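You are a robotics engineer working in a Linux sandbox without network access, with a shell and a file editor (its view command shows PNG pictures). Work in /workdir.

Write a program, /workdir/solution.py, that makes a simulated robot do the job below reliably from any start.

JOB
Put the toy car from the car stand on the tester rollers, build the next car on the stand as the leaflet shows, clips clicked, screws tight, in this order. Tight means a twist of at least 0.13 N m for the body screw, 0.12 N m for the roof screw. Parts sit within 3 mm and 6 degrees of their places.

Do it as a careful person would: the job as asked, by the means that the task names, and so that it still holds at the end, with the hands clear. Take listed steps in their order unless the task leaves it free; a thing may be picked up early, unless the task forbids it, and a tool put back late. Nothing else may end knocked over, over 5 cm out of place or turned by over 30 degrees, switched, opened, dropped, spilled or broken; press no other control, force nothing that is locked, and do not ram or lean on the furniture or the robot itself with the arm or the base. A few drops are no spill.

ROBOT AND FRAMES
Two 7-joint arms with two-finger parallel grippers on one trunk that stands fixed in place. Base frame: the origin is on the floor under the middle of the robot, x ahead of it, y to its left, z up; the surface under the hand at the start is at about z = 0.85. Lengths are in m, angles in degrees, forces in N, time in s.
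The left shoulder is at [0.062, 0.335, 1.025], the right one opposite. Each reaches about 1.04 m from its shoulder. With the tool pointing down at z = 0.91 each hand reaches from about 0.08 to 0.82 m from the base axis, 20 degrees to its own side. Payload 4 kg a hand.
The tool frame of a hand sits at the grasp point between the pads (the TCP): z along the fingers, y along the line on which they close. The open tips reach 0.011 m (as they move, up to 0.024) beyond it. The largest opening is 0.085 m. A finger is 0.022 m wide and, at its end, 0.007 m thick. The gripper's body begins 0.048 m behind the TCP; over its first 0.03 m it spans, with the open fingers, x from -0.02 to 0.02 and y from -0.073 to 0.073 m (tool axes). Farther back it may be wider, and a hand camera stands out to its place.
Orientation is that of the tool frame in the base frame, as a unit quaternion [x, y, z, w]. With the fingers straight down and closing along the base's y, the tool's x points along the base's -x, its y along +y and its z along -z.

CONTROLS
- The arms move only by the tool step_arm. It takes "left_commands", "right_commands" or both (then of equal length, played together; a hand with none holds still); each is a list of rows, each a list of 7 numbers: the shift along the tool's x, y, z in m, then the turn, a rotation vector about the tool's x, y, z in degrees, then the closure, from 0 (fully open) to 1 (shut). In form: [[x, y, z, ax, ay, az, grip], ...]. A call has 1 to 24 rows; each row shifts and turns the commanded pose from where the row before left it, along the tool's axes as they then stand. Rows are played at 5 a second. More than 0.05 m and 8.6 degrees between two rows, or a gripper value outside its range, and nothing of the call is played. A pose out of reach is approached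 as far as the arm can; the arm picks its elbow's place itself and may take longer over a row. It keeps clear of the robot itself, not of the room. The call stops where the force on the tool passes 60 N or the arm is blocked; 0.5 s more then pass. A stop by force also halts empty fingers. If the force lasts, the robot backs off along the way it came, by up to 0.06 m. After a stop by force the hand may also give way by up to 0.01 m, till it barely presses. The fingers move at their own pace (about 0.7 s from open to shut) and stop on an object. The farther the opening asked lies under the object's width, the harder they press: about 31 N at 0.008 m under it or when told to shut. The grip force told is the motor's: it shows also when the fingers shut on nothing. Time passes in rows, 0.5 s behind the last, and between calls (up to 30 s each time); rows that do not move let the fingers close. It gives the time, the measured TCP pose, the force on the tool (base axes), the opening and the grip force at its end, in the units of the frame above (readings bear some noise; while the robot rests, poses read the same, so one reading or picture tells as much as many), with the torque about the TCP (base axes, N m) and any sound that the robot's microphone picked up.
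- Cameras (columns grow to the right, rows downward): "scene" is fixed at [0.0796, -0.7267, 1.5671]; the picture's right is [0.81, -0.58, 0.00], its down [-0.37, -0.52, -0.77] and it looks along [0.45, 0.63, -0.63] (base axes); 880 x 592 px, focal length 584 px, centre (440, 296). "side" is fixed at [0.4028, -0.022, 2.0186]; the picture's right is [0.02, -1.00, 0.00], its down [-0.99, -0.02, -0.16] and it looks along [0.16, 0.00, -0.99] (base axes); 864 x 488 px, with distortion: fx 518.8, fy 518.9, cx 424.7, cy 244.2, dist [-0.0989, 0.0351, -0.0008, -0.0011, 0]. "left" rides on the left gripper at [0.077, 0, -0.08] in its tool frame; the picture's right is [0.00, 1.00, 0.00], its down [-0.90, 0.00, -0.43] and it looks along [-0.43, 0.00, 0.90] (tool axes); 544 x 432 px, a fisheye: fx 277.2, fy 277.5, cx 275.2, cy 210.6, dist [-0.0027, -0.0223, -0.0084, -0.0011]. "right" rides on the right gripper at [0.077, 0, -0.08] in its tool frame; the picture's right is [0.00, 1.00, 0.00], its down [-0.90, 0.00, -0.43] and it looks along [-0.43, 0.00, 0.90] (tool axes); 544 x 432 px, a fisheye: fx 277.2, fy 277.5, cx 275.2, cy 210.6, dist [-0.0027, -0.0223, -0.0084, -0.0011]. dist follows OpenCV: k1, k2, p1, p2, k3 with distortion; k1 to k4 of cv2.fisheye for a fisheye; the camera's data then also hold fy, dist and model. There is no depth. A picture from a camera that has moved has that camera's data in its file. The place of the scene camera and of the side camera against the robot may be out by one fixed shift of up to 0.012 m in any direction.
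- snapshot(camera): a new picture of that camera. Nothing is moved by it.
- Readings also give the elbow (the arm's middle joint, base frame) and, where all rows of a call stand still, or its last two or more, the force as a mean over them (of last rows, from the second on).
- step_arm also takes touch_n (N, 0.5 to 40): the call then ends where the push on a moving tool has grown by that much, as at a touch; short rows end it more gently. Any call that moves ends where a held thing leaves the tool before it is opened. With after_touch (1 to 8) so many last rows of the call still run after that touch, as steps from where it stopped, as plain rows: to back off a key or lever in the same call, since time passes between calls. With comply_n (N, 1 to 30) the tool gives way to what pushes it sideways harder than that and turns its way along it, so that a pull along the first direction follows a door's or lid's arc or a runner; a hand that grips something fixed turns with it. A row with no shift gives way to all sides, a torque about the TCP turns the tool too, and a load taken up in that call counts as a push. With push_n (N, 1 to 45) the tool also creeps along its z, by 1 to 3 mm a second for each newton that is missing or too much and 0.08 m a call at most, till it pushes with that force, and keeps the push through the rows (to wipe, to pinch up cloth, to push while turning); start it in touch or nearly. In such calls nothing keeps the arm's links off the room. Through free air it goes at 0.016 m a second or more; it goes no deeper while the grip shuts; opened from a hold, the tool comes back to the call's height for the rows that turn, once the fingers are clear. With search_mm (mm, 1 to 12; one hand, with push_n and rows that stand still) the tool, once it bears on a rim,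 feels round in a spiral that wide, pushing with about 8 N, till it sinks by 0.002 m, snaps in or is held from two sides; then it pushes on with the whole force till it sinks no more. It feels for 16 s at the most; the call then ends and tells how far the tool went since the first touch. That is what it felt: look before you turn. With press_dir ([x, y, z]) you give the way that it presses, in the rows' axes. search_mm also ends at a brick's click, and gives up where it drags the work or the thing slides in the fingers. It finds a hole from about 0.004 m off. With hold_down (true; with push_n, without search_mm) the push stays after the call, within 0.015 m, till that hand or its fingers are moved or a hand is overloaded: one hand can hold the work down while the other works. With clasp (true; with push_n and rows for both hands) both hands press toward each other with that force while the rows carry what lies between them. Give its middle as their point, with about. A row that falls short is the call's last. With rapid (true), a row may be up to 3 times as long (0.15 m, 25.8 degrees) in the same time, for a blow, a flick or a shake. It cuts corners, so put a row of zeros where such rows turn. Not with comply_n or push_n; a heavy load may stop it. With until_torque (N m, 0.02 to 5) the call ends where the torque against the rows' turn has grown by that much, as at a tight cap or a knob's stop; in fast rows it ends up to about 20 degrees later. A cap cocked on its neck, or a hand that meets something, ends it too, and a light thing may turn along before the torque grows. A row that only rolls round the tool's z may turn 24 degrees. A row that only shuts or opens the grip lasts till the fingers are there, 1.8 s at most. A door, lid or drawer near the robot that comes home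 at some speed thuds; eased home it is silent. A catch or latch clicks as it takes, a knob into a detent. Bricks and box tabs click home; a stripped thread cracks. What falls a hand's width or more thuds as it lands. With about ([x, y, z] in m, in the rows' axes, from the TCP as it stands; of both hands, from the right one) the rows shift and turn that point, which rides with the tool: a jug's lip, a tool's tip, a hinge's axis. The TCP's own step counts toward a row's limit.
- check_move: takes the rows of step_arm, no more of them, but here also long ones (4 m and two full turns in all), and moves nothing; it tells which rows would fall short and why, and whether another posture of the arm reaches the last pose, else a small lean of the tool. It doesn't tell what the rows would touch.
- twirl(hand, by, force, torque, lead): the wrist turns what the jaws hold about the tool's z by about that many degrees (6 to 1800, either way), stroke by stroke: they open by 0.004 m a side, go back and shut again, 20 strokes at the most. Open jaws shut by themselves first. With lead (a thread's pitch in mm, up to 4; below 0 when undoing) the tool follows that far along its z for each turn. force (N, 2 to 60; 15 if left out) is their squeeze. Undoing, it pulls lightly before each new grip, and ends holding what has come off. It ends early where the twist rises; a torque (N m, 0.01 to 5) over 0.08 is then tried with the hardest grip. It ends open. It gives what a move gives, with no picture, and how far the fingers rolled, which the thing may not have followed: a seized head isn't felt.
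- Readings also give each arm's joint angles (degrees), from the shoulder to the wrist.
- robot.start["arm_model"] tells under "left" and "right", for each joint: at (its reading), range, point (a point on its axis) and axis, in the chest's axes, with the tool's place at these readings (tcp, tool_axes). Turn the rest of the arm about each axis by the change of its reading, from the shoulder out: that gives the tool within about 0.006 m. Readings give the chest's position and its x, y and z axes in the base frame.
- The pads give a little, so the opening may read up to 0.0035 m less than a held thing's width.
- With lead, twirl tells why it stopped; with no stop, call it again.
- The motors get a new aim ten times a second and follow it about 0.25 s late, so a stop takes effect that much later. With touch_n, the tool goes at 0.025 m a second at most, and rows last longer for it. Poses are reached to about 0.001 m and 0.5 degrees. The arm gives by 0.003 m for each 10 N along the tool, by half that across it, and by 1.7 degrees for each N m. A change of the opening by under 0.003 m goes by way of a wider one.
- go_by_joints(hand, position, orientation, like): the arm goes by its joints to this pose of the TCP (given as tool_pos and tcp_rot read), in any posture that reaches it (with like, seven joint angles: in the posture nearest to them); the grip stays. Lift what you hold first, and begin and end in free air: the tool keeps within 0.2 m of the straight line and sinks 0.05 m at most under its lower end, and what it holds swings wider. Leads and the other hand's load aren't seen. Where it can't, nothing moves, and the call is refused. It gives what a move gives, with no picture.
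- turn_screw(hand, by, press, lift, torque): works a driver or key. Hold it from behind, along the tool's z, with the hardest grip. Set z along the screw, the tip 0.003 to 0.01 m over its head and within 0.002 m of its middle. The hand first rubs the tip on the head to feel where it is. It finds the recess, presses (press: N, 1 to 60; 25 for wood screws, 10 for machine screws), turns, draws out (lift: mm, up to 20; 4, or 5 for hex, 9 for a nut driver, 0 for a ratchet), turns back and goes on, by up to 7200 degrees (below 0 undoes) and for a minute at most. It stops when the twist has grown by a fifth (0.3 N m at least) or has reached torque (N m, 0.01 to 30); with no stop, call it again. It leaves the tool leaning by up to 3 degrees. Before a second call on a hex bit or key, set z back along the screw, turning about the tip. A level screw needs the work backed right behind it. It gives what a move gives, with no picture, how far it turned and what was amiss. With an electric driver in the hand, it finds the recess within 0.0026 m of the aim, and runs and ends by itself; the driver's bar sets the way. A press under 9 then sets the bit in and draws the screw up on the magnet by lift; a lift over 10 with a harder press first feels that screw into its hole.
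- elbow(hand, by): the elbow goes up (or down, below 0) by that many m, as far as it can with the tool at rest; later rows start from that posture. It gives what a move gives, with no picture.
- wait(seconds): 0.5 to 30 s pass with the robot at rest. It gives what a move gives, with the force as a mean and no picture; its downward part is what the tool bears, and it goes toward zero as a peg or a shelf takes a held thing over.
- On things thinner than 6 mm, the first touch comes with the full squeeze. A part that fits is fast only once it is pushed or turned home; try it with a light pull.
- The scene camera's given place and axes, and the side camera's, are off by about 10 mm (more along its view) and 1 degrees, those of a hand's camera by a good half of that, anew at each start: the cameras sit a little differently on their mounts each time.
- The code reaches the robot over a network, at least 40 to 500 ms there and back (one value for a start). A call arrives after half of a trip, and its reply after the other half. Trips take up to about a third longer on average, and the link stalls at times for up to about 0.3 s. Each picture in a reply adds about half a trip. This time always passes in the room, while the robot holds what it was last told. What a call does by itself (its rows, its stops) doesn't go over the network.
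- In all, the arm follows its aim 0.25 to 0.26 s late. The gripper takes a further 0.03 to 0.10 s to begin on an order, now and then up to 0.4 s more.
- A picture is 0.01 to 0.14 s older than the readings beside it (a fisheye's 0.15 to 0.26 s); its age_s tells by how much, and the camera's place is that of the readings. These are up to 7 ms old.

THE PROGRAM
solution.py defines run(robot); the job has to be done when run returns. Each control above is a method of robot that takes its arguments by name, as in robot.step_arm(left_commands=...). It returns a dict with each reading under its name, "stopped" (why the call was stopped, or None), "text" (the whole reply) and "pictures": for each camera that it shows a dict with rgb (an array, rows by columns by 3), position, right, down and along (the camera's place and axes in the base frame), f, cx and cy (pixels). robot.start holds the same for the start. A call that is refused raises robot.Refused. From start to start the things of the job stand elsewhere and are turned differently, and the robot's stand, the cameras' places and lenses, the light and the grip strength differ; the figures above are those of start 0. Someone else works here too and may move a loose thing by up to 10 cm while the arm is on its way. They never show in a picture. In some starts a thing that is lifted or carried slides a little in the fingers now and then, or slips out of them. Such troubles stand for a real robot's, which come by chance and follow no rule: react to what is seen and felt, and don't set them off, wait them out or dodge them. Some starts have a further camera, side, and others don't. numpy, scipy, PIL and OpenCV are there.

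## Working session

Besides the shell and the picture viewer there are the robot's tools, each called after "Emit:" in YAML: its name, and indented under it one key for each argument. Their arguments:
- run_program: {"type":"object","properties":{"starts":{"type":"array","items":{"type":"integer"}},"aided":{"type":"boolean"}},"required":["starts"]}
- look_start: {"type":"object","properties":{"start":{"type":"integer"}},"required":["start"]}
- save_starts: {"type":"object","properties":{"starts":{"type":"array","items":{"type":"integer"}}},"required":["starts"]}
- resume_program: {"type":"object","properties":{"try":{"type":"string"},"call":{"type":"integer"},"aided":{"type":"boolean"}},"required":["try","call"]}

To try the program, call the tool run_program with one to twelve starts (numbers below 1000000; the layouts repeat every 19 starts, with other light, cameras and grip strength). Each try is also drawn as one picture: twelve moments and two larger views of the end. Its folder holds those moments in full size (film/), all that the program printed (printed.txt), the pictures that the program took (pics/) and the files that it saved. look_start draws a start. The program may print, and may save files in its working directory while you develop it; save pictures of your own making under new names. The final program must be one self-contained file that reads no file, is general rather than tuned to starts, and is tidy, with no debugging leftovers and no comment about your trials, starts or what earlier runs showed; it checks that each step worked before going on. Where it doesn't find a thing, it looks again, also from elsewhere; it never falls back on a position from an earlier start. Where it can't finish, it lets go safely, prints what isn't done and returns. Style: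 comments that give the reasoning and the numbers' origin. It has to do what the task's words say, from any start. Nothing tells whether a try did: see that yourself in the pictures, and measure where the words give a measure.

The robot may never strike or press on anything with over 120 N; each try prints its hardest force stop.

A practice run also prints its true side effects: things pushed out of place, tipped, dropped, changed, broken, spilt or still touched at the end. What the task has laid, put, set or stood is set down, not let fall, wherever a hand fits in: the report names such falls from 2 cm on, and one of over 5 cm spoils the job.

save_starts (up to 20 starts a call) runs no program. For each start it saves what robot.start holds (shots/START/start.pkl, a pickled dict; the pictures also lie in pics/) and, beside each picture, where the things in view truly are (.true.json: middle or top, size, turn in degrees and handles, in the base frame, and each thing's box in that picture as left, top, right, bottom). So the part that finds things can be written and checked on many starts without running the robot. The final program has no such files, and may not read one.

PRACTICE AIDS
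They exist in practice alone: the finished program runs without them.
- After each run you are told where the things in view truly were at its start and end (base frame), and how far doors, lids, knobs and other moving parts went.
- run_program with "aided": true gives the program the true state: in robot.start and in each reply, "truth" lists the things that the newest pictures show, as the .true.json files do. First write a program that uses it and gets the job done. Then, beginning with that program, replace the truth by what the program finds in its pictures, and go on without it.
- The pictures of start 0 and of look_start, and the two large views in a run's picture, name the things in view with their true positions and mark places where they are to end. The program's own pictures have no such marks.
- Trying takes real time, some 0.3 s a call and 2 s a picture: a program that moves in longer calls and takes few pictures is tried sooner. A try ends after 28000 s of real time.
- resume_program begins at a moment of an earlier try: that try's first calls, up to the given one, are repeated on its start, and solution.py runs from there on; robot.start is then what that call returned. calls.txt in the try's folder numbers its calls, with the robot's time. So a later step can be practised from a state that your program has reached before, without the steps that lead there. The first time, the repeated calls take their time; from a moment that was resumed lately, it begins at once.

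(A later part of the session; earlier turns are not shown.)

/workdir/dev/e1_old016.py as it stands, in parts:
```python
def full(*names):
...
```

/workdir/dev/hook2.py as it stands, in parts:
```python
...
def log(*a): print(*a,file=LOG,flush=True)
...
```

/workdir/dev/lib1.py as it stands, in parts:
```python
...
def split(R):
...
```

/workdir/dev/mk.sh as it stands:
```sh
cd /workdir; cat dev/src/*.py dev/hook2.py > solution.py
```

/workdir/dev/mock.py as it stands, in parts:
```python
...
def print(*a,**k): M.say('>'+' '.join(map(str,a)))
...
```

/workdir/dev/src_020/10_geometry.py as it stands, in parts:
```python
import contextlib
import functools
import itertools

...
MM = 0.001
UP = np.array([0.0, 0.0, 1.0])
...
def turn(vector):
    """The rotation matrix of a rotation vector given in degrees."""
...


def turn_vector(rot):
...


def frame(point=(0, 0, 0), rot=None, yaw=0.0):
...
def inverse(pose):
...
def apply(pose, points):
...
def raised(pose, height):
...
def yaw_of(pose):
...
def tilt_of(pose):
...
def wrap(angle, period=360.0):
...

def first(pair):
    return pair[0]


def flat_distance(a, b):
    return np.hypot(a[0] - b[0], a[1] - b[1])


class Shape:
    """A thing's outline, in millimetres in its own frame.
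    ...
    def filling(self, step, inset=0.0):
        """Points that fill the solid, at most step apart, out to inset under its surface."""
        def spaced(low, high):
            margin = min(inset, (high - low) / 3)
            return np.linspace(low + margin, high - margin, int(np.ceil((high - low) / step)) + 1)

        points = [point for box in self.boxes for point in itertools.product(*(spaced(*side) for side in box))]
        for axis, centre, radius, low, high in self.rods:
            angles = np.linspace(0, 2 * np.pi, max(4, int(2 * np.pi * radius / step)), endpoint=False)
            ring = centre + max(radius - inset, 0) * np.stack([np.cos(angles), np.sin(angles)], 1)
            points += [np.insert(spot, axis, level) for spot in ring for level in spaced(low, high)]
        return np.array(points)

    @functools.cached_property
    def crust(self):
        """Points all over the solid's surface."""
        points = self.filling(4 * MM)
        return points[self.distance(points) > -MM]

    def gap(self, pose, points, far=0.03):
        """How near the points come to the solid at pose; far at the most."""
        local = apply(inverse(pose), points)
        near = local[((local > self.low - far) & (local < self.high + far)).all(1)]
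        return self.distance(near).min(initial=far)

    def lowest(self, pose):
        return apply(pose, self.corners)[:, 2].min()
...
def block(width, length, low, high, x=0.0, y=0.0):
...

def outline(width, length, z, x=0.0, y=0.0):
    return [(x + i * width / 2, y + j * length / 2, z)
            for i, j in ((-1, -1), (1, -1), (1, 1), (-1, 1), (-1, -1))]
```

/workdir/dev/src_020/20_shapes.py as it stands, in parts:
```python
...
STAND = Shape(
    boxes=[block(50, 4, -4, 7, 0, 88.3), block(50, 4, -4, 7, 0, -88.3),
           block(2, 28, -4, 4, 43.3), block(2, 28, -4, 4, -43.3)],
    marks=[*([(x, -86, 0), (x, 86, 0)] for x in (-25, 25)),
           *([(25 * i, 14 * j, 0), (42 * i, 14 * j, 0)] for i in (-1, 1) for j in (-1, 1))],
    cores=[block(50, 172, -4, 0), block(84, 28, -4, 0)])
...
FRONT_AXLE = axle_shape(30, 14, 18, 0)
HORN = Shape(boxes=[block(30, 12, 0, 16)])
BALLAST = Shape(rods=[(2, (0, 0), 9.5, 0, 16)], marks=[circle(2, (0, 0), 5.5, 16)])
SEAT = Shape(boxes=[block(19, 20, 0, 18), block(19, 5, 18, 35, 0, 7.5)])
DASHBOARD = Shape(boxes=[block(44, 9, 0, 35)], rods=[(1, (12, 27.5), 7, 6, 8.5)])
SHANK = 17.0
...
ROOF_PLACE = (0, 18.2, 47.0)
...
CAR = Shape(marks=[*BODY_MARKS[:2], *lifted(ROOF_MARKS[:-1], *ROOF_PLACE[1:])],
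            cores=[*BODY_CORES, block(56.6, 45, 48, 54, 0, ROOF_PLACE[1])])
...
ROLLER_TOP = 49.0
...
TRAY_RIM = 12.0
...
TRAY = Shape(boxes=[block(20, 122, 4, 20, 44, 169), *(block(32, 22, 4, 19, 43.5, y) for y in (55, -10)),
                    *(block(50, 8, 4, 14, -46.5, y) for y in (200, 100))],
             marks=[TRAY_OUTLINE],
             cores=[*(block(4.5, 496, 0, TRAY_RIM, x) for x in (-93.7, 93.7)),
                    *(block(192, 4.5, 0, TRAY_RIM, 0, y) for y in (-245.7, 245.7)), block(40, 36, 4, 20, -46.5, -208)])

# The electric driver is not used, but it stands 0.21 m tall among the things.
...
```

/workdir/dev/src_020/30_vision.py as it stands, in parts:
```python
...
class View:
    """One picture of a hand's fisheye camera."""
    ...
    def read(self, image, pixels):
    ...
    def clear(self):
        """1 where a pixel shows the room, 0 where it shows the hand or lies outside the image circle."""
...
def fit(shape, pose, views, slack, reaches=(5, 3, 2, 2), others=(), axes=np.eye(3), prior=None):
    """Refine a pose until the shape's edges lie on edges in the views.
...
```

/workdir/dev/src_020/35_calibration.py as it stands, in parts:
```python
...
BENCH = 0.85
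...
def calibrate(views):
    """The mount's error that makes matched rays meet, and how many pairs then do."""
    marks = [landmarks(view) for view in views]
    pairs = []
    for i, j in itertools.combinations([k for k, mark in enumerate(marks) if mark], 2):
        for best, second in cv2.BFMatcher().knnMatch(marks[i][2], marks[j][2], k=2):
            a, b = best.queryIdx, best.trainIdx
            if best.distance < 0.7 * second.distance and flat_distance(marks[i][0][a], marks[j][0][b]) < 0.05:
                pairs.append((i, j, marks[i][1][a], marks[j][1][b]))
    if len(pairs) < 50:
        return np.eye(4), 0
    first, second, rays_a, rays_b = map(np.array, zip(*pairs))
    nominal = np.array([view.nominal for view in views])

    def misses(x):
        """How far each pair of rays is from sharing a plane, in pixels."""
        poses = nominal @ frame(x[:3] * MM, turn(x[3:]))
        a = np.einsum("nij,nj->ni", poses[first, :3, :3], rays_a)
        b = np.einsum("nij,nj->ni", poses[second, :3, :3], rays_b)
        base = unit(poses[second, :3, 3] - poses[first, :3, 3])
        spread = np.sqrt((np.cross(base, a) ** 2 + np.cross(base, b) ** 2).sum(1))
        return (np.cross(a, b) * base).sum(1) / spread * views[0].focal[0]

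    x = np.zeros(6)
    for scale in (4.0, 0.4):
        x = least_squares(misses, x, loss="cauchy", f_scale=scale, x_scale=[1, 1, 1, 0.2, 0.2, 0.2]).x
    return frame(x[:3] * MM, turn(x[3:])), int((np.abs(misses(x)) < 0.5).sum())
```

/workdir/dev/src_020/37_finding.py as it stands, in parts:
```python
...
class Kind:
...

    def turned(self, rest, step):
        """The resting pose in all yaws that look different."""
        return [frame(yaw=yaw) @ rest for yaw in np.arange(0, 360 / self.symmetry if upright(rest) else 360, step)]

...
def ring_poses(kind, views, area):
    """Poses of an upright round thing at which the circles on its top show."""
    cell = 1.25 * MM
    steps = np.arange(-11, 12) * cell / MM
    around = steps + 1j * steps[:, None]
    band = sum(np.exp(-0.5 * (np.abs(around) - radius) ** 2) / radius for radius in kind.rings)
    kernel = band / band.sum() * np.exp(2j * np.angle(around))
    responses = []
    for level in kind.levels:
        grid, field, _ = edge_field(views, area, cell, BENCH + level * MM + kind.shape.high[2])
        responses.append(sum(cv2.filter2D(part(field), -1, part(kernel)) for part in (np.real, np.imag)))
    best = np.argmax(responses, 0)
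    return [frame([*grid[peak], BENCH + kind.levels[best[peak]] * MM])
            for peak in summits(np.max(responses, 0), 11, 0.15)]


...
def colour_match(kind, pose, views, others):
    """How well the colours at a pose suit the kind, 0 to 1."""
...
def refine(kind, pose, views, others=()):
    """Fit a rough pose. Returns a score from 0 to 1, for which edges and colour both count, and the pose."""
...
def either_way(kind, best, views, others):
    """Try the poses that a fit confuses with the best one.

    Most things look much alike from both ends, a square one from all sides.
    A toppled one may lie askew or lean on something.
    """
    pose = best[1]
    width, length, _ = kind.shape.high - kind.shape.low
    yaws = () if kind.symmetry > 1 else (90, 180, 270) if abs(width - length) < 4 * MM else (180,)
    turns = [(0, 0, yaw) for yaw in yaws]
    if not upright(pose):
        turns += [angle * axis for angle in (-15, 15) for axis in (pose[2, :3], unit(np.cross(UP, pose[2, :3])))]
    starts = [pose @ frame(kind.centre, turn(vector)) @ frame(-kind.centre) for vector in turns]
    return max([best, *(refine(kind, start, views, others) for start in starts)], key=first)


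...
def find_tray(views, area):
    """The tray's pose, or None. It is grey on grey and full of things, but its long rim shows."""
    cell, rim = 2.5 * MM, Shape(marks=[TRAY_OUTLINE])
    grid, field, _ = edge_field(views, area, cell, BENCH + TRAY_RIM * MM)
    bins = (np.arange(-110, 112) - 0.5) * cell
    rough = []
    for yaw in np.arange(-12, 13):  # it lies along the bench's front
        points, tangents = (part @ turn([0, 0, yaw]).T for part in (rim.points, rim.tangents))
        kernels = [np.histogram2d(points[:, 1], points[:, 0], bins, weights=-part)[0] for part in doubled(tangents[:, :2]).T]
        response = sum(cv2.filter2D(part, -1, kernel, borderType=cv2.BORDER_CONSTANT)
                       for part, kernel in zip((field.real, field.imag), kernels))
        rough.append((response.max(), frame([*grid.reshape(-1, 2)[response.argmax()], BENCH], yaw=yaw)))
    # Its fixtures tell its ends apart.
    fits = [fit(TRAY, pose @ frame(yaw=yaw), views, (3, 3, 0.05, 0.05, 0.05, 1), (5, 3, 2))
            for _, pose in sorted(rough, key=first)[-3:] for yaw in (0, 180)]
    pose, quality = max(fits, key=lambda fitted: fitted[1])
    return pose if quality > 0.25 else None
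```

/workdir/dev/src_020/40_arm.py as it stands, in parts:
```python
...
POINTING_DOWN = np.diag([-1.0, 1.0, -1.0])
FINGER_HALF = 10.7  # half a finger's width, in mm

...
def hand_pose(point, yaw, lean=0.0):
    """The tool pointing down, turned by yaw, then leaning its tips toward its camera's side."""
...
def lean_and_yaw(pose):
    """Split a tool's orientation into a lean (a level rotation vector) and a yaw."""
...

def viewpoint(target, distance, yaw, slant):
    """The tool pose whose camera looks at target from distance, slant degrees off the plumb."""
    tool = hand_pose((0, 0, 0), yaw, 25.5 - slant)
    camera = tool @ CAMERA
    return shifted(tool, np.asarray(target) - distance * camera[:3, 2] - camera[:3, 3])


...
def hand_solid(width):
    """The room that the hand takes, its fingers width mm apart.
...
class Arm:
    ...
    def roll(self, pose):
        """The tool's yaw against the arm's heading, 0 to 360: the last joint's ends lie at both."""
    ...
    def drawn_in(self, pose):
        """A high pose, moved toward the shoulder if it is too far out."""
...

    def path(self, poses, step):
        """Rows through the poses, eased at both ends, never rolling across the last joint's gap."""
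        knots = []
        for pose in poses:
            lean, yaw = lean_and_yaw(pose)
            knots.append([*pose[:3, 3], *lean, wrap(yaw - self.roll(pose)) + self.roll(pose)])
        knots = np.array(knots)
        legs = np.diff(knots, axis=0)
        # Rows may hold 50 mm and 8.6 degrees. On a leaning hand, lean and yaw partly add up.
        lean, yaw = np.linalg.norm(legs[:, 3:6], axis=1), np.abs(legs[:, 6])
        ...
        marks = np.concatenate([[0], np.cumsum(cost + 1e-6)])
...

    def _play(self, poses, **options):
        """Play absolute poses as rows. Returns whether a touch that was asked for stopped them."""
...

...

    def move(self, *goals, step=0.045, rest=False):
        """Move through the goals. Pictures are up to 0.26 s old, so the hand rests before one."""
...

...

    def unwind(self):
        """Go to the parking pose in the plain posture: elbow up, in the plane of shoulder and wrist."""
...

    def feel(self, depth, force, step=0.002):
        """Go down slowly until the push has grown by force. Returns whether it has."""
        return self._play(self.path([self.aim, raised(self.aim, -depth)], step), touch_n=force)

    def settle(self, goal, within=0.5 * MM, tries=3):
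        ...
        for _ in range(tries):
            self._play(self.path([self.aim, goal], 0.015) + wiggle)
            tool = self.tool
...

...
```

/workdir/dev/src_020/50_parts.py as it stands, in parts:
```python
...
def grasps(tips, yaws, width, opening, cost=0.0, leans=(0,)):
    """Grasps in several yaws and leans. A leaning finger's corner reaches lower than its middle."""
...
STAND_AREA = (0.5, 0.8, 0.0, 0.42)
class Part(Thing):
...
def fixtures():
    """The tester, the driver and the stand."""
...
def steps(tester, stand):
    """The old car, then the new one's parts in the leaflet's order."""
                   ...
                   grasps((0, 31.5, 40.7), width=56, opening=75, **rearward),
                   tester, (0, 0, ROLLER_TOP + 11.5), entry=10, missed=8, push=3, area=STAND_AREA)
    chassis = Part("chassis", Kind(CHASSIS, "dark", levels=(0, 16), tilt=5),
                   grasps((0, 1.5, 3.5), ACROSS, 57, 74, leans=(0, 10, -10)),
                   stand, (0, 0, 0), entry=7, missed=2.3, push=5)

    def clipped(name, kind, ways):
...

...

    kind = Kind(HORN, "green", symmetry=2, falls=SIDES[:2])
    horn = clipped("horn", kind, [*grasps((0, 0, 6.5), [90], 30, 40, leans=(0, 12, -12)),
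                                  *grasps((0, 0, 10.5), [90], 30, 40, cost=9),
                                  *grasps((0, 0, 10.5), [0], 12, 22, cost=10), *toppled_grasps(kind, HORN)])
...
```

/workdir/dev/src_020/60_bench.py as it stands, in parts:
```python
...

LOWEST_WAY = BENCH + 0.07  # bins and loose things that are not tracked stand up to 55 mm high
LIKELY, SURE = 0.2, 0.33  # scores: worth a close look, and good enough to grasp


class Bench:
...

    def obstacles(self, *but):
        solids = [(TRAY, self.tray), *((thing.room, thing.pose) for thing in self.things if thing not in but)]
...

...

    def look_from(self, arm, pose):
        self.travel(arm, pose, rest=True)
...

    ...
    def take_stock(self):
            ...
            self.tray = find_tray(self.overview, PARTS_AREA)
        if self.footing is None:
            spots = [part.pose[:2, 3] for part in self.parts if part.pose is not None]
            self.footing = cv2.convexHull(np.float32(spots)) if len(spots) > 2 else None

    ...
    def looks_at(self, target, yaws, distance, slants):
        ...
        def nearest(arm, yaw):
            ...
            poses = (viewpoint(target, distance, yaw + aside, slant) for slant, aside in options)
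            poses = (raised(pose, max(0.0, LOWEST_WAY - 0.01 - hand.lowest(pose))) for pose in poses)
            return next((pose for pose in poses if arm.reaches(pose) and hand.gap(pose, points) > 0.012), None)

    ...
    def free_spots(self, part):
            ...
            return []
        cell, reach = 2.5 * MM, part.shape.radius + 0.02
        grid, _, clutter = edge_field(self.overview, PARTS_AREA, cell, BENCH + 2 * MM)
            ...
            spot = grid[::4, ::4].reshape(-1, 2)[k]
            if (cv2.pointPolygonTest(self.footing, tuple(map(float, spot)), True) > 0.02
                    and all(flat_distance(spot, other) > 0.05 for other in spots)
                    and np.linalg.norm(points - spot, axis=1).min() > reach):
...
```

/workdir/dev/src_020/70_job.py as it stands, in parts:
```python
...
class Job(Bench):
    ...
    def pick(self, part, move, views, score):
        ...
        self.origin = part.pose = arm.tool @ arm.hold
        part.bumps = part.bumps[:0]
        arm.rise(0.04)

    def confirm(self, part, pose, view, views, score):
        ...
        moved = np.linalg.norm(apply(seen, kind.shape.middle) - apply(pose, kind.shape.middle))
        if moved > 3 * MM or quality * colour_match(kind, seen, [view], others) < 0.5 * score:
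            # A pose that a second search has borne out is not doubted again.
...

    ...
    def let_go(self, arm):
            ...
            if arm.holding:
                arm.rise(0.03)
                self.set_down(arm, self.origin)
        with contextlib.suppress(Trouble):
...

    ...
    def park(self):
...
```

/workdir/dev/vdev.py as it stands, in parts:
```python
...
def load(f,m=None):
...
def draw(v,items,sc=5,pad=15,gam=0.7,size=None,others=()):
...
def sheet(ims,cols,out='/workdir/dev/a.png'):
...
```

```bash
cd /workdir; python3 - <<'E'
import re
def sub(f,a,b,n=1):
    p='dev/src/'+f;s=open(p).read();assert s.count(a)>=1,(f,a);assert n!=1 or s.count(a)==1,(f,a,s.count(a));open(p,'w').write(s.replace(a,b))
def between(f,a,b,new):
    p='dev/src/'+f;s=open(p).read();i=s.index(a);j=s.index(b,i);open(p,'w').write(s[:i]+new+s[j:])
open('dev/ed.py','w').write('''def sub(f,a,b,n=1):
    p='/workdir/dev/src/'+f;s=open(p).read();assert s.count(a)>=1,(f,a);assert n!=1 or s.count(a)==1,(f,a,s.count(a));open(p,'w').write(s.replace(a,b))
def between(f,a,b,new):
    p='/workdir/dev/src/'+f;s=open(p).read();i=s.index(a);j=s.index(b,i);open(p,'w').write(s[:i]+new+s[j:])
''')

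# --- arm: knots
sub('40_arm.py','''def viewpoint(target''','''def pose_at(knot):
    """A way is a list of knots, each the tool's position, lean and yaw."""
    return frame(knot[:3], turn(knot[3:6]) @ hand_pose(knot[:3], knot[6])[:3, :3])


def spaced(way, step):
    """Knots a row apart along a way, from after its start to its end, eased at both."""
    legs = np.diff(way, axis=0)
    # Rows may hold 50 mm and 8.6 degrees. On a leaning hand, lean and yaw partly add up.
    lean, yaw = np.linalg.norm(legs[:, 3:6], axis=1), np.abs(legs[:, 6])
    cost = np.maximum(np.linalg.norm(legs[:, :3], axis=1) / step, np.sqrt(lean ** 2 + yaw ** 2 + 1.2 * lean * yaw) / 8.2)
    marks = np.concatenate([[0], np.cumsum(cost + 1e-6)])
    pace = np.ones(int(np.ceil(marks[-1])))
    if step > 0.005 and marks[-1] > 1:
        pace = np.concatenate([[0.5], pace[1:], [0.5, 0.2]])
    at = np.cumsum(pace) / pace.sum() * marks[-1]
    return np.stack([np.interp(at, marks, column) for column in way.T], 1)


def viewpoint(target''')
between('40_arm.py','    def path(self, poses, step):','    def _play(','''    def way(self, *goals):
        """The way from the commanded pose through the goals, never rolling across the last joint's gap."""
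        knots = []
        for pose in (self.aim, *goals):
            lean, yaw = lean_and_yaw(pose)
            knots.append([*pose[:3, 3], *lean, wrap(yaw - self.roll(pose)) + self.roll(pose)])
        return np.array(knots)

''')
between('40_arm.py','    def move(self, *goals','    def unwind(','''    def follow(self, way, step, rest=False, then=(), **options):
        """Go along a way, step m a row. Pictures are up to 0.26 s old, so the hand rests before one."""
        poses = [pose_at(knot) for knot in spaced(way, step)]
        return self._play([*poses, *poses[-1:] * (2 if rest else 0), *then], **options)

    def move(self, goal, step=0.045, rest=False):
        self.follow(self.way(goal), step, rest)

    def rise(self, height, rest=False):
        self.move(raised(self.aim, height), step=0.015, rest=rest)

''')
sub('40_arm.py','return self._play(self.path([self.aim, raised(self.aim, -depth)], step), touch_n=force)','return self.follow(self.way(raised(self.aim, -depth)), step, touch_n=force)')
sub('40_arm.py','self._play(self.path([self.aim, goal], 0.015) + wiggle)','self.follow(self.way(goal), 0.015, then=wiggle)')
sub('40_arm.py','FINGER_HALF = 10.7','FINGER_HALF = 11.0')

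sub('10_geometry.py','''        def spaced(low, high):
            margin''','''        def stops(low, high):
            margin''')
sub('10_geometry.py','(spaced(*side) for side in box)','(stops(*side) for side in box)')
sub('10_geometry.py','for level in spaced(low, high)','for level in stops(low, high)')
sub('10_geometry.py','''    def gap(self, pose, points''','''    @functools.cached_property
    def cloud(self):
        """Fewer points, for checking a whole way."""
        return self.filling(12 * MM)

    def gap(self, pose, points''')
sub('10_geometry.py','''def first(pair):
    return pair[0]
''','''def first(pair):
    return pair[0]


def second(pair):
    return pair[1]
''')
sub('37_finding.py','key=lambda fitted: fitted[1]','key=second')
sub('35_calibration.py','for best, second in cv2','for best, runner_up in cv2')
sub('35_calibration.py','0.7 * second.distance','0.7 * runner_up.distance')
sub('35_calibration.py','first, second, rays_a, rays_b = map','view_a, view_b, rays_a, rays_b = map')
sub('35_calibration.py','poses[first, :3','poses[view_a, :3',2)
sub('35_calibration.py','poses[second, :3','poses[view_b, :3',2)

sub('20_shapes.py','''             cores=[*(block(4.5, 496, 0, TRAY_RIM, x) for x in (-93.7, 93.7)),
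                    *(block(192, 4.5, 0, TRAY_RIM, 0, y) for y in (-245.7, 245.7)), block(40, 36, 4, 20, -46.5, -208)])
''','''             cores=[*(block(5.2, 497, 0, TRAY_RIM, x) for x in (-94, 94)),
                    *(block(193, 5.2, 0, TRAY_RIM, 0, y) for y in (-246, 246)), block(40, 36, 4, 20, -46.5, -208)])
# Behind it stand bins and instruments, up to 55 mm high; the lane to the car stand is clear.
BACK_ROW = Shape(cores=[(104, 300, -450, -35, 52, 55), (190, 300, -35, 125, 52, 55)])
''')

# --- bench: relief and route
sub('60_bench.py','''LOWEST_WAY = BENCH + 0.07  # bins and loose things that are not tracked stand up to 55 mm high
LIKELY, SURE = 0.2, 0.33  # scores: worth a close look, and good enough to grasp

''','''UNSURVEYED = BENCH + 0.055  # how high things may stand that are not tracked
HEADROOM = 0.014  # over things on the way: the arm cuts corners, and a load may slide by 6 mm
LIKELY, SURE = 0.2, 0.33  # scores: worth a close look, and good enough to grasp


class Relief:
    """A map of how high the points stand, each grown sideways by margin; floor where there are none."""

    CELL, CORNER, SIZE = 4 * MM, np.array([0.0, -0.9]), np.array([300, 450])

    def __init__(self, points, floor, margin):
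        heights = np.full(self.SIZE, floor)
        np.maximum.at(heights, self.cells(points), points[:, 2])
        span = 2 * round(margin / self.CELL) + 1
        self.heights = cv2.dilate(heights, cv2.getStructuringElement(cv2.MORPH_ELLIPSE, (span, span)))

    def cells(self, points):
        return tuple(np.clip(((points[:, :2] - self.CORNER) // self.CELL).astype(int), 0, self.SIZE - 1).T)

    def over(self, arm, way, cloud):
        """The way, lifted or lowered so that the cloud, which rides with the tool, just clears the map."""
        knots = np.vstack([way[0], spaced(way, 0.01)])
        # An empty hand gains nothing by going lower than the straight line.
        least = knots[:, 2] * (np.isin(np.arange(len(knots)), (0, len(knots) - 1)) if arm.load else 1)
        ramp = 0.005 * np.abs(np.arange(len(knots)) - np.arange(len(knots))[:, None])
        for _ in range(2):  # drawing a high pose in moves it over other things
            clouds = (apply(pose_at(knot), cloud) for knot in knots)
            lifts = [(self.heights[self.cells(points)] - points[:, 2]).max() + HEADROOM for points in clouds]
            knots[:, 2] = (np.maximum(knots[:, 2] + lifts, least) - ramp).max(1)
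            knots[:, :3] = [arm.drawn_in(pose_at(knot))[:3, 3] for knot in knots]
        return np.vstack([way[0], knots, way[-1]])

''')
between('60_bench.py','    def obstacles(self','    def look_from(','''    def obstacles(self, *but, also=()):
        solids = [(TRAY, self.tray), *((thing.room, thing.pose) for thing in self.things if thing not in but), *also]
        return np.vstack([np.zeros((0, 3)), *(apply(pose, shape.crust) for shape, pose in solids if pose is not None)])

    def over_bench(self, spot):
        return self.footing is not None and cv2.pointPolygonTest(self.footing, tuple(map(float, spot[:2])), True) > 0.02

    def route(self, arm, goal):
        """The way to a pose. A load may slip, so it is carried low, and round things rather than over them."""
        points = self.obstacles(arm.load, also=[(BACK_ROW, self.tray), (STAND, self.stand.pose)])
        way = arm.way(goal)
        if not arm.load:
            return Relief(points, UNSURVEYED, 0.02).over(arm, way, np.vstack([hand_solid(85).cloud, hand_solid(10).cloud]))
        relief = Relief(points, UNSURVEYED if self.tray is None else BENCH + 0.01, 0.012)
        cloud = np.vstack([hand_solid(round(arm.width / MM)).cloud, apply(arm.hold, arm.load.room.cloud)])
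        aside = np.pad(np.cross(UP, way[1, :3] - way[0, :3]), (0, 4))
        options = []
        for share in (0, 0.1, -0.1, 0.2, -0.2):
            via = way.mean(0) + share * aside
            if not share or self.over_bench(via):
                option = relief.over(arm, np.array([way[0], via, way[1]]), cloud)
                options.append((option[:, 2].mean() + 0.015 * abs(share), option))
        return min(options, key=first)[1]

    def travel(self, arm, goal, rest=False):
        """Go to a pose, with the other hand out of the way."""
        for other in self.arms:
            if other is not arm and goal is not arm.park and flat_distance(other.aim[:3, 3], other.park[:3, 3]) > 0.05:
                self.travel(other, other.park)
        for again in (False, True):
            if arm.wound and (again or not arm.load):
                arm.unwind()
            try:
                way = self.route(arm, goal)
                if not arm.load:
                    return arm.follow(way, 0.045, rest)
                arm.follow(way[:2], 0.01)  # straight up until it is free
                return arm.follow(way[1:], 0.025, rest)
            except Trouble:
                if again or not arm.wound or (arm.load and not arm.holding):
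                    raise

''')
sub('60_bench.py','LOWEST_WAY - 0.01 - hand.lowest(pose)','UNSURVEYED + 0.005 - hand.lowest(pose)')
sub('60_bench.py','''        if self.footing is None:
            return []
        cell, reach''','''        cell, reach''')
sub('60_bench.py','''            if (cv2.pointPolygonTest(self.footing, tuple(map(float, spot)), True) > 0.02
                    and all(flat_distance(spot, other) > 0.05 for other in spots)''','''            if (self.over_bench(spot) and all(flat_distance(spot, other) > 0.05 for other in spots)''')

sub('50_parts.py','''                   tester, (0, 0, ROLLER_TOP + 11.5), entry=10, missed=8, push=3, area=STAND_AREA)
''','''                   tester, (0, 0, ROLLER_TOP + 11.5), entry=10, missed=8, push=3, area=STAND_AREA)
    old_car.room = Shape(cores=[block(84, 166, -11, 50), block(57, 46, 50, 65, 0, ROOF_PLACE[1])])  # wheels and screws
''')
sub('50_parts.py','''    horn = clipped("horn", kind, [*grasps((0, 0, 6.5), [90], 30, 40, leans=(0, 12, -12)),
''','''    # The fingers are wider than the horn: beside a rim they take it off their middle.
    horn = clipped("horn", kind, [*grasps((0, 0, 6.5), [90], 30, 40, leans=(0, 12, -12)),
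                                  *(grasps((0, y, 6.5), [90], 30, 40, cost=1.5)[0] for y in (-5, 5)),
''')
sub('70_job.py','''        part.bumps = part.bumps[:0]
        arm.rise(0.04)
''','''        part.bumps = part.bumps[:0]
''')
sub('70_job.py','< 0.5 * score:','< 0.4 * score:')
sub('70_job.py','''                arm.rise(0.03)
                self.set_down''','''                self.set_down''')
E
grep -n "\.path(" dev/src/*.py; timeout 500 python3 dev/mock.py 19 20 22 2>&1 | cut -c1-700
```

```text
== 19 clock 1036 calls 316 cpu 37: horn:l g4 c8 0s | ballast ring:r g0 c1 relay->[486. 161.] t0 6s | left seat:r g0 c2 relay->[486. 161.] t0 1s | >all done
== 20 clock 938 calls 282 cpu 29: >all done
== 22 clock 952 calls 287 cpu 29: chassis:l g5 c6 0s | >all done
```

```bash
cd /workdir; python3 - <<'E'
exec(open('dev/ed.py').read())
sub('10_geometry.py','import contextlib\n','import contextlib\nimport copy\n')
sub('37_finding.py','''    def turned(self, rest, step):''','''    def but(self, **changes):
        kind = copy.copy(self)
        vars(kind).update(changes)
        return kind

    def swung(self, pose, vector):
        """The pose, turned about the thing's centre by a rotation vector in its own axes."""
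        return pose @ frame(self.centre, turn(vector)) @ frame(-self.centre)

    def turned(self, rest, step):''')
sub('37_finding.py','''    responses = []
    for level in kind.levels:
''','''    levels, responses = np.arange(kind.levels[0], kind.levels[1] + 1, 4), []
    for level in levels:
''')
sub('37_finding.py','BENCH + kind.levels[best[peak]] * MM','BENCH + levels[best[peak]] * MM')
sub('37_finding.py','''    starts = [pose @ frame(kind.centre, turn(vector)) @ frame(-kind.centre) for vector in turns]
    return max([best, *(refine(kind, start, views, others) for start in starts)], key=first)
''','''    return max([best, *(refine(kind, kind.swung(pose, vector), views, others) for vector in turns)], key=first)


def leaning(kind, pose, views, others):
    """Refit an upright thing that fell or was pushed: it may have come to rest on the edge of something."""
    level = kind.swung(pose, turn_vector(pose[:3, :3].T @ turn([0, 0, yaw_of(pose)])))
    starts = [pose, *(kind.swung(level, (x, y, 0)) for x, y in ((8, 0), (-8, 0), (0, 8), (0, -8)))]
    tilted = max((refine(kind.but(tilt=8), start, views, others) for start in starts), key=first)
    plain = refine(kind, level, views, others)
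    # With more freedom a fit is always a little better.
    return tilted if tilt_of(tilted[1]) > 3 and tilted[0] > 1.08 * plain[0] else plain
''')
E
cat > dev/t14.py <<'E'
exec(open('/workdir/dev/vdev.py').read())
import re,time
cv2.setNumThreads(1)
t,d,st=fixtures();P={p.name:p for p in steps(t,st)};P.update({x.name:x for x in (t,d,st)})
def ld(run,n):
    d=pickle.load(open(f'/workdir/runs/{run}/v{n:04d}.pkl','rb'));v=View(d['pic'],d['pose'][0],d['width'],d['mount']);v.d=d;return v
def studies(run):
    snaps=[]
    for l in open(f'/workdir/runs/{run}/log.txt'):
        m=re.match(r'#(\d+) snap',l)
        if m: snaps.append(int(m[1]))
        m=re.match(r'  STUDY (.*?) (\d\.\d\d) \[(.*?)\] y(\S+)( t\S+)? from.* n(\d)(.*)',l)
        if m and m[6]=='2': yield m[1],float(m[2]),frame(np.array(m[3].split(),float)/1000,yaw=float(m[4])),m[5],snaps[-2:],m[7]
if __name__=='__main__':
  for run in sys.argv[1:]:
    for name,s,T,tl,sn,tr in studies(run):
        if s<.2 or tl and float(tl[2:])>25: continue
        V=[ld(run,n) for n in sn];k=P[name].kind;o=[(P[n].shape,p) for n,(p,f) in V[0].d['state'].items() if p is not None and n not in(name,'stand')]
        level=T;starts=[T,*(k.swung(level,(x,y,0)) for x,y in ((8,0),(-8,0),(0,8),(0,-8)))]
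        a=max((refine(k.but(tilt=8),x,V,o) for x in starts),key=first);b=refine(k,level,V,o)
        if tilt_of(a[1])>2 or not tr.endswith('t0>'): print(run[-2:],name,f'{b[0]:.2f} -> x{a[0]/b[0]:.2f} t{tilt_of(a[1]):.1f}',turn_vector((inverse(T)@a[1])[:3,:3]).round(1),tr)
E
(python3 dev/t14.py 020_start50 020_start51 020_start52 020_start53 > /tmp/a.txt &  python3 dev/t14.py 020_start54 020_start55 020_start56 020_start57 > /tmp/b.txt; wait); cat /tmp/a.txt /tmp/b.txt
```

```text
50 left seat 0.42 -> x1.05 t2.4 [-1.3 -2.   1.7]  <true-est [ 0.1 -0.5  0.6] y1 t0>
50 right seat 0.47 -> x1.07 t3.8 [ 1.6 -3.5 -0.7]  <true-est [-0.1 -0.2  1.3] y0 t0>
50 right seat 0.20 -> x0.99 t5.4 [0.5 5.3 0.2]  <true-est [632.8 134.6  38. ] y-76 t0>
51 horn 0.57 -> x1.01 t2.6 [-2.6 -0.2  0. ]  <true-est [-0.6  0.   0. ] y-0 t0>
51 right seat 0.46 -> x1.02 t3.5 [-0.  -3.5 -2.5]  <true-est [ 0.5 -0.7  0.3] y-2 t0>
51 dashboard 0.31 -> x1.24 t3.0 [ 2.9 -0.7 -8.5]  <true-est [-0.1  3.7 -3.9] y-8 t0>
52 chassis 0.47 -> x1.00 t6.6 [-6.6 -0.2  0. ]  <true-est [0.  0.4 0.3] y0 t6>
52 horn 0.64 -> x1.01 t2.4 [-2.3 -0.6 -1.4]  <true-est [ 0.3 -0.5 -0. ] y177 t0>
52 left seat 0.47 -> x1.02 t4.8 [ 3.  -3.7 -1.3]  <true-est [ 0.4 -0.4  0.1] y0 t0>
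52 front body screw 0.69 -> x1.03 t2.1 [ 1.6 -1.4 -0.4]  <true-est [0.1 0.1 0.5] y145 t0>
52 roof screw 0.64 -> x1.00 t2.3 [ 2.  -0.9 -1. ]  <true-est [-0.1  0.1  0.6] y-172 t0>
53 old car 0.38 -> x1.06 t2.5 [ 2.4 -0.8  0.1]  <true-est [-0.3  0.1 -2.2] y-0 t0>
53 chassis 0.43 -> x1.00 t2.8 [-2.5 -1.3 -0. ]  <true-est [0.1 1.3 1.1] y0 t2>
53 horn 0.65 -> x1.03 t2.1 [ 2.1  0.5 -0. ]  <true-est [ 0.  -0.4  0.3] y179 t0>
53 left seat 0.38 -> x1.07 t2.0 [1.8 1.  0.8]  <true-est [-0.  -0.2 -0. ] y-1 t0>
53 left seat 0.45 -> x1.03 t3.6 [ 2.5 -2.7 -0.7]  <true-est [0.7 0.1 0.1] y-0 t0>
54 horn 0.65 -> x1.05 t2.7 [-2.7 -0.6  0.2]  <true-est [0.2 0.1 0.4] y179 t0>
54 left seat 0.43 -> x1.05 t2.2 [1.6 1.5 2.8]  <true-est [-0.1  0.7 -0.2] y4 t0>
54 right seat 0.45 -> x1.10 t2.6 [2.3 1.2 0.6]  <true-est [ 0.6 -0.1 -0.3] y0 t0>
54 right seat 0.44 -> x1.14 t5.2 [ 3.2 -4.1  1.1]  <true-est [ 0.2 -0.4  0.5] y4 t0>
54 front body screw 0.72 -> x1.02 t2.8 [ 2.2 -1.8  1.3]  <true-est [0.  0.2 0.8] y-105 t0>
54 rear body screw 0.74 -> x1.02 t2.4 [ 2.2 -1.1 -0.7]  <true-est [0.3 0.4 0.5] y-164 t0>
54 roof screw 0.57 -> x1.03 t2.1 [ 2.  -0.5  0.8]  <true-est [-0.2  0.6  0.7] y37 t0>
55 horn 0.57 -> x1.02 t2.1 [ 1.3  1.7 -1.3]  <true-est [-0.2 -0.5 -0.4] y-1 t0>
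55 left seat 0.53 -> x1.02 t2.3 [-1.9 -1.2 -0.3]  <true-est [-0.2 -0.6  0.1] y0 t0>
55 right seat 0.47 -> x1.04 t3.6 [2.5 2.7 0.2]  <true-est [0.7 0.  0.3] y-1 t0>
55 front body screw 0.65 -> x1.02 t2.5 [ 1.9 -1.7 -1.9]  <true-est [0.6 0.3 0.5] y-179 t0>
55 rear body screw 0.72 -> x1.02 t2.5 [ 2.1 -1.2  0.2]  <true-est [0.3 0.3 0.4] y-136 t0>
56 left seat 0.48 -> x1.11 t6.4 [6.3 0.4 1.7]  <true-est [0.1 1.1 0. ] y2 t0>
56 right seat 0.48 -> x1.13 t4.2 [ 4.1 -1.  -0.7]  <true-est [0.1 0.  0.4] y0 t0>
56 front body screw 0.65 -> x1.02 t2.2 [ 1.9 -1.  -0.7]  <true-est [ 0.  -0.1  0.8] y-173 t0>
57 motor axle 0.43 -> x1.32 t5.9 [ 1.1 -5.8 -0.3]  <true-est [ 0.2 -4.7  8. ] y-1 t6>
57 motor axle 0.42 -> x1.37 t6.0 [ 1.  -5.9 -0.4]  <true-est [-1.1 -4.5  6. ] y-1 t6>
57 motor axle 0.43 -> x1.35 t5.9 [ 0.2 -5.9 -0.4]  <true-est [-0.3 -4.5  6.1] y-1 t6>
57 motor axle 0.33 -> x1.10 t12.1 [11.9 -1.9  0.6]  <true-est [ 0.7 -4.4 -5.2] y1 t97>
57 motor axle 0.34 -> x1.12 t15.8 [15.7 -1.6  0.5]  <true-est [ 0.8 -4.7 -5.5] y0 t97>
57 motor axle 0.31 -> x1.16 t7.9 [-7.8 -1.6  0.9]  <true-est [ 0.1 -6.5 -5.7] y1 t97>
57 motor axle 0.33 -> x1.11 t10.1 [-10.   -1.1  -0.2]  <true-est [ 0.5 -5.5 -5.2] y1 t97>
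57 motor axle 0.31 -> x1.11 t12.3 [-12.3  -1.2   0.1]  <true-est [ 0.6 -5.2 -5.7] y1 t97>
57 motor axle 0.31 -> x1.14 t11.2 [-11.1  -1.3  -0.3]  <true-est [ 0.4 -5.4 -5.4] y-0 t97>
57 motor axle 0.32 -> x1.07 t12.3 [-12.3  -0.9  -0. ]  <true-est [ 0.5 -5.3 -5.4] y1 t97>
57 motor axle 0.30 -> x1.13 t11.3 [-11.2  -1.5  -0.5]  <true-est [ 0.2 -5.7 -5.9] y-0 t97>
57 motor axle 0.33 -> x1.10 t10.8 [-10.8  -1.3  -0.2]  <true-est [ 0.5 -5.6 -5.7] y0 t97>
57 motor axle 0.31 -> x1.14 t11.2 [-11.1  -1.3   0.4]  <true-est [ 0.5 -5.4 -5.4] y1 t97>
57 motor axle 0.32 -> x1.11 t11.4 [-11.3  -1.    0. ]  <true-est [ 0.4 -5.8 -5.7] y-0 t97>
```

```bash
cd /workdir; sed -i 's/tilted\[0\] > 1.08 \* plain/tilted[0] > 1.2 * plain/' dev/src/37_finding.py; cat > dev/t15.py <<'E'
exec(open('/workdir/dev/t14.py').read().split("if __name__")[0])
ims=[]
for run in ['020_start56','020_start54','020_start52']:
    for name,s,T,tl,sn,tr in studies(run):
        if 'seat' in name and len(ims)<12:
            for n in sn:
                v=ld(run,n);ims.append(draw(v,[(SEAT,T)],size=380,pad=8))
sheet(ims[:12],4)
E
python3 dev/t15.py
```

```text
(no output)
```

View /workdir/dev/a.png

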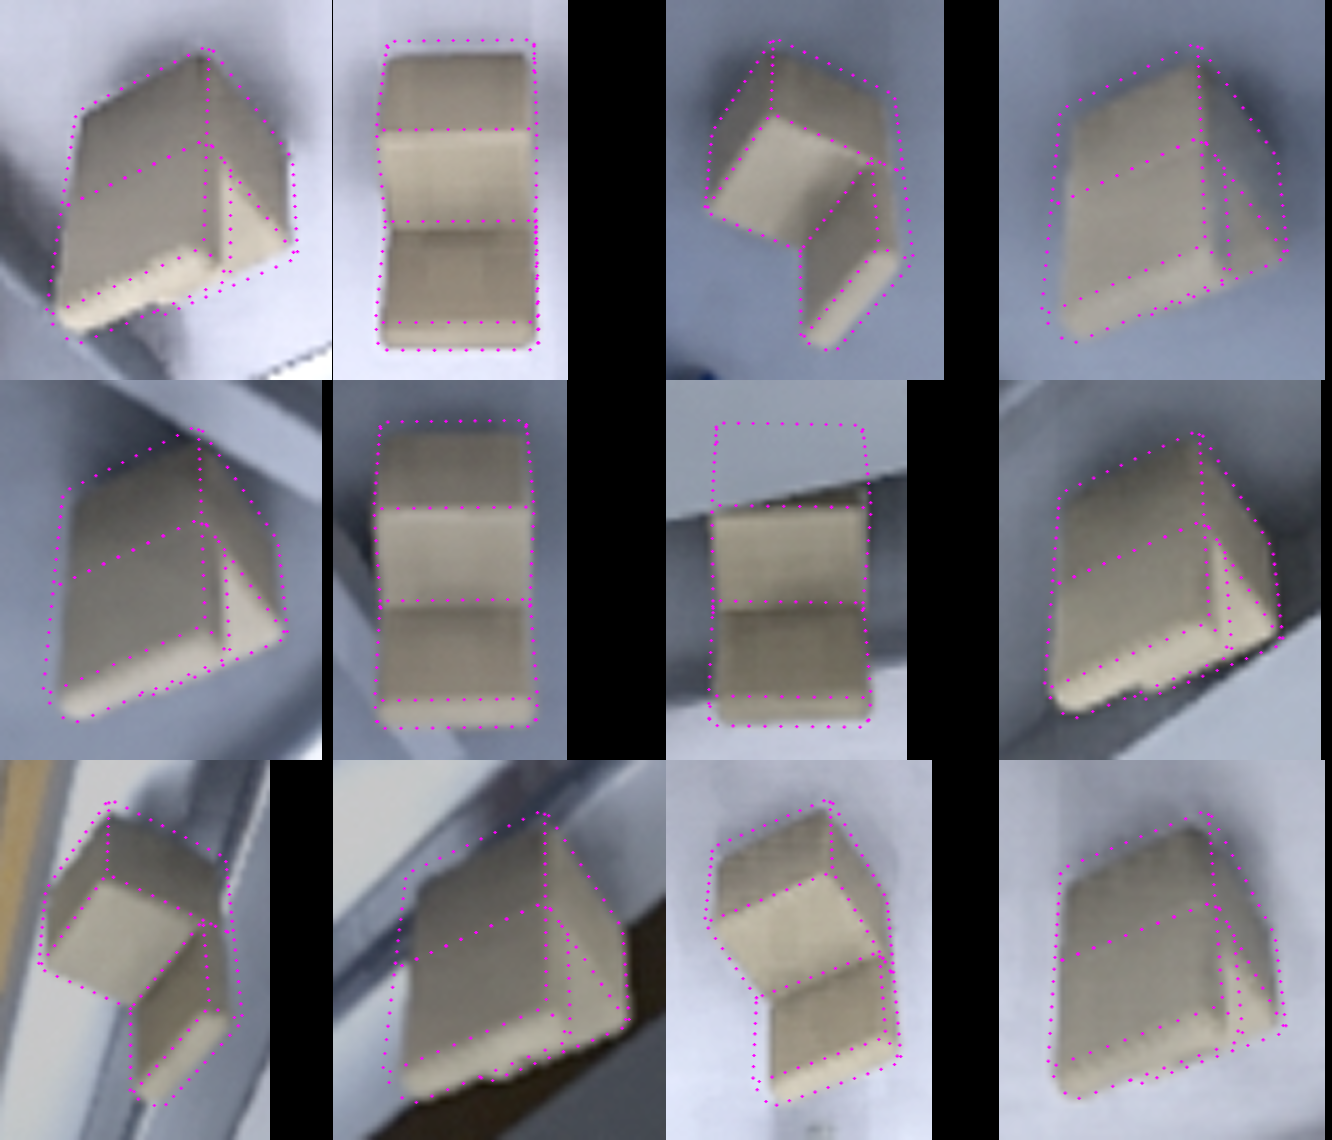

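```bash
cd /workdir; cat > dev/t16.py <<'E'
exec(open('/workdir/dev/t14.py').read().split("if __name__")[0])
data={}
for run in sorted(glob.glob('runs/020_*')):
    run=run[5:]
    for name,s,T,tl,sn,tr in studies(run):
        key='seat' if 'seat' in name else name
        if key in('seat','dashboard','horn') and s>.33 and not tl and len(data.setdefault(key,[]))<14:
            V=[ld(run,n) for n in sn];o=[(P[n].shape,p) for n,(p,f) in V[0].d['state'].items() if p is not None and n not in(name,'stand') and flat_distance(p[:3,3],T[:3,3])<.1]
            data[key].append((T,V,o))
def extruded(width,profile):
    return [*([(x,y,z) for y,z in profile+profile[:1]] for x in(-width/2,width/2)),*([(-width/2,y,z),(width/2,y,z)] for y,z in profile)]
def seat(w,l,z0,h,t,H):
    return Shape(marks=extruded(w,[(-l/2,z0),(l/2,z0),(l/2,H),(l/2-t,H),(l/2-t,h),(-l/2,h)]),cores=[block(w,l,z0,h),block(w,t,z0,H,0,l/2-t/2)])
def dash(w,l,z0,H,x,z,r,y0,y1): return Shape(boxes=[block(w,l,z0,H)],rods=[(1,(x,z),r,y0,y1)])
def horn(w,l,z0,H): return Shape(boxes=[block(w,l,z0,H)])
for key,f,x in(('seat',seat,[19,20,0,18,5,35]),('dashboard',dash,[44,9,0,35,12,27.5,7,6,8.5]),('horn',horn,[30,12,0,16])):
    def sc(x):
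        S=f(*x);return np.mean([fit(S,T,V,(2,2,.5,.1,.1,5),(3,2),o)[1] for T,V,o in data[key]])
    x=np.array(x,float);b=sc(x);print(key,len(data[key]),b)
    for st in(.6,.6,.3):
        for i in range(len(x)):
            for d in(st,-st):
                y=x.copy();y[i]+=d;s=sc(y)
                if s>b+.001: b,x=s,y;break
        print(x,b,flush=True)
E
python3 dev/t16.py
```

```text
seat 14 0.504724959062656
[18.4 19.4  0.6 17.4  4.4 34.4] 0.6199166250050016
[17.8 19.4  1.2 17.4  4.4 34.4] 0.6416063896918082
[18.1 19.4  1.2 17.4  4.1 34.4] 0.6505569544865313
dashboard 7 0.633148263102919
[43.4  8.4  0.  34.4 12.6 27.5  7.   6.   8.5] 0.7517388339124412
[43.4  8.4  0.  34.4 12.6 27.5  7.   6.   8.5] 0.7517388339124412
[43.7  8.4 -0.3 34.4 12.6 27.5  7.   6.3  8.5] 0.7602107581070399
horn 12 0.6607042791242882
[29.4 11.4  0.6 16. ] 0.7752146212707972
[29.4 11.4  0.6 16. ] 0.7752146212707972
[29.4 11.4  0.6 16. ] 0.7752146212707972
```

```bash
cd /workdir; python3 - <<'E'
exec(open('dev/ed.py').read())
sub('20_shapes.py','''HORN = Shape(boxes=[block(30, 12, 0, 16)])''','''HORN = Shape(boxes=[block(29.4, 11.4, 0, 16)])''')
sub('20_shapes.py','''SEAT = Shape(boxes=[block(19, 20, 0, 18), block(19, 5, 18, 35, 0, 7.5)])
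DASHBOARD = Shape(boxes=[block(44, 9, 0, 35)], rods=[(1, (12, 27.5), 7, 6, 8.5)])''','''SEAT = Shape(marks=prism(18.2, [(-9.7, 1), (9.7, 1), (9.7, 34.4), (5.5, 34.4), (5.5, 17.4), (-9.7, 17.4)]),
             cores=[block(18.2, 19.4, 0, 17.4), block(18.2, 4.2, 17.4, 34.4, 0, 7.6)])
DASHBOARD = Shape(boxes=[block(43.6, 8.4, 0, 34.4)], rods=[(1, (12.6, 27.5), 7, 6.2, 8.5)])''')
sub('10_geometry.py','''def outline(width''','''def prism(width, profile):
    """The edges of a solid whose side view has these corners (y, z)."""
    sides = (-width / 2, width / 2)
    return [*([(x, y, z) for y, z in profile + profile[:1]] for x in sides),
            *([(x, y, z) for x in sides] for y, z in profile)]


def outline(width''')
E
cat runs/019*/log.txt runs/020*/log.txt | grep STUDY | python3 -c "
import sys,re,collections
d=collections.defaultdict(list)
for l in sys.stdin:
    m=re.match(r'  STUDY (.*?) (\d\.\d\d)',l);d[m[1]].append(m[2][1:])
for k,v in d.items(): print(k,len(v),' '.join(sorted(v)[:22]),'..',sorted(v)[-1])"; cat runs/020*/log.txt | grep FIND | python3 -c "
import sys,re,collections
d=collections.defaultdict(list)
for l in sys.stdin:
    m=re.match(r'  FIND (.*?) (\d\.\d\d)',l)
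    if m: d[m[1]].append(m[2][1:])
for k,v in d.items(): print('F',k,len(v),' '.join(sorted(v)[:12]),'..',sorted(v)[-1])"
```

```text
old car 14 .38 .39 .40 .41 .42 .43 .43 .43 .43 .44 .44 .44 .44 .45 .. .45
chassis 11 .43 .44 .45 .45 .46 .48 .48 .48 .48 .49 .49 .. .49
motor axle 30 .00 .22 .22 .30 .31 .31 .31 .31 .32 .33 .33 .33 .33 .34 .40 .42 .43 .51 .52 .52 .54 .54 .. .57
front axle 10 .48 .49 .50 .50 .50 .51 .51 .51 .52 .55 .. .55
horn 18 .57 .57 .57 .57 .58 .58 .59 .60 .60 .61 .61 .61 .62 .63 .63 .64 .64 .65 .. .65
ballast ring 18 .60 .60 .62 .68 .68 .70 .70 .72 .72 .72 .73 .73 .73 .73 .76 .78 .79 .79 .. .79
left seat 11 .38 .42 .42 .43 .44 .45 .46 .46 .47 .51 .53 .. .53
right seat 30 .00 .12 .13 .14 .14 .15 .15 .16 .19 .20 .20 .21 .21 .22 .22 .41 .41 .44 .44 .44 .45 .47 .. .51
dashboard 10 .29 .40 .45 .47 .47 .49 .50 .50 .53 .53 .. .53
body 8 .52 .56 .60 .60 .61 .62 .63 .65 .. .65
front body screw 7 .65 .65 .69 .71 .72 .72 .73 .. .73
rear body screw 14 .69 .72 .72 .72 .73 .73 .74 .74 .74 .75 .76 .76 .77 .77 .. .77
roof 6 .73 .75 .75 .76 .76 .79 .. .79
roof screw 6 .57 .57 .60 .63 .64 .65 .. .65
F tester 8 .49 .50 .53 .54 .54 .56 .56 .56 .. .56
F driver 8 .26 .29 .32 .32 .33 .34 .37 .38 .. .38
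F old car 8 .46 .52 .52 .53 .54 .54 .54 .55 .. .55
F motor axle 20 .41 .41 .42 .42 .42 .42 .42 .43 .43 .47 .47 .49 .. .65
F horn 26 .41 .42 .44 .45 .46 .46 .47 .57 .58 .60 .63 .64 .. .75
F left seat 74 .08 .12 .12 .13 .14 .15 .15 .15 .15 .15 .15 .16 .. .67
F dashboard 28 .15 .22 .23 .28 .30 .34 .38 .41 .49 .51 .53 .55 .. .63
F body 19 .50 .54 .60 .60 .61 .61 .62 .62 .62 .62 .63 .63 .. .65
F front body screw 57 .64 .65 .69 .69 .71 .71 .72 .72 .72 .72 .72 .73 .. .84
F roof 24 .74 .75 .75 .76 .76 .76 .76 .77 .77 .77 .78 .78 .. .82
F chassis 8 .51 .51 .52 .53 .53 .53 .54 .55 .. .55
F front axle 12 .54 .55 .56 .57 .57 .57 .58 .58 .58 .59 .60 .61 .. .61
F ballast ring 20 .60 .60 .62 .65 .68 .69 .71 .72 .73 .73 .76 .76 .. .82
F roof screw 24 .33 .34 .36 .36 .52 .53 .53 .55 .56 .56 .56 .57 .. .84
```

```bash
cd /workdir; cat > dev/t15.py <<'E'
exec(open('/workdir/dev/t14.py').read().split("if __name__")[0])
ims=[]
for run in ['020_start53','020_start52']:
    for name,s,T,tl,sn,tr in studies(run):
        if 'old' in name and len(ims)<4:
            V=[ld(run,n) for n in sn];k=P[name].kind
            print(s,fit(CAR,T,V,(1,1,1,.1,.1,1),(2,2))[1],colour_match(k,T,V,[]))
            for v in V: ims.append(draw(v,[(CAR,T)],size=640,pad=8))
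sheet(ims,2)
E
python3 dev/t15.py
```

```text
0.38 0.5314182475907578 0.7147663146621972
0.45 0.6401958574782786 0.7026064972018234
```

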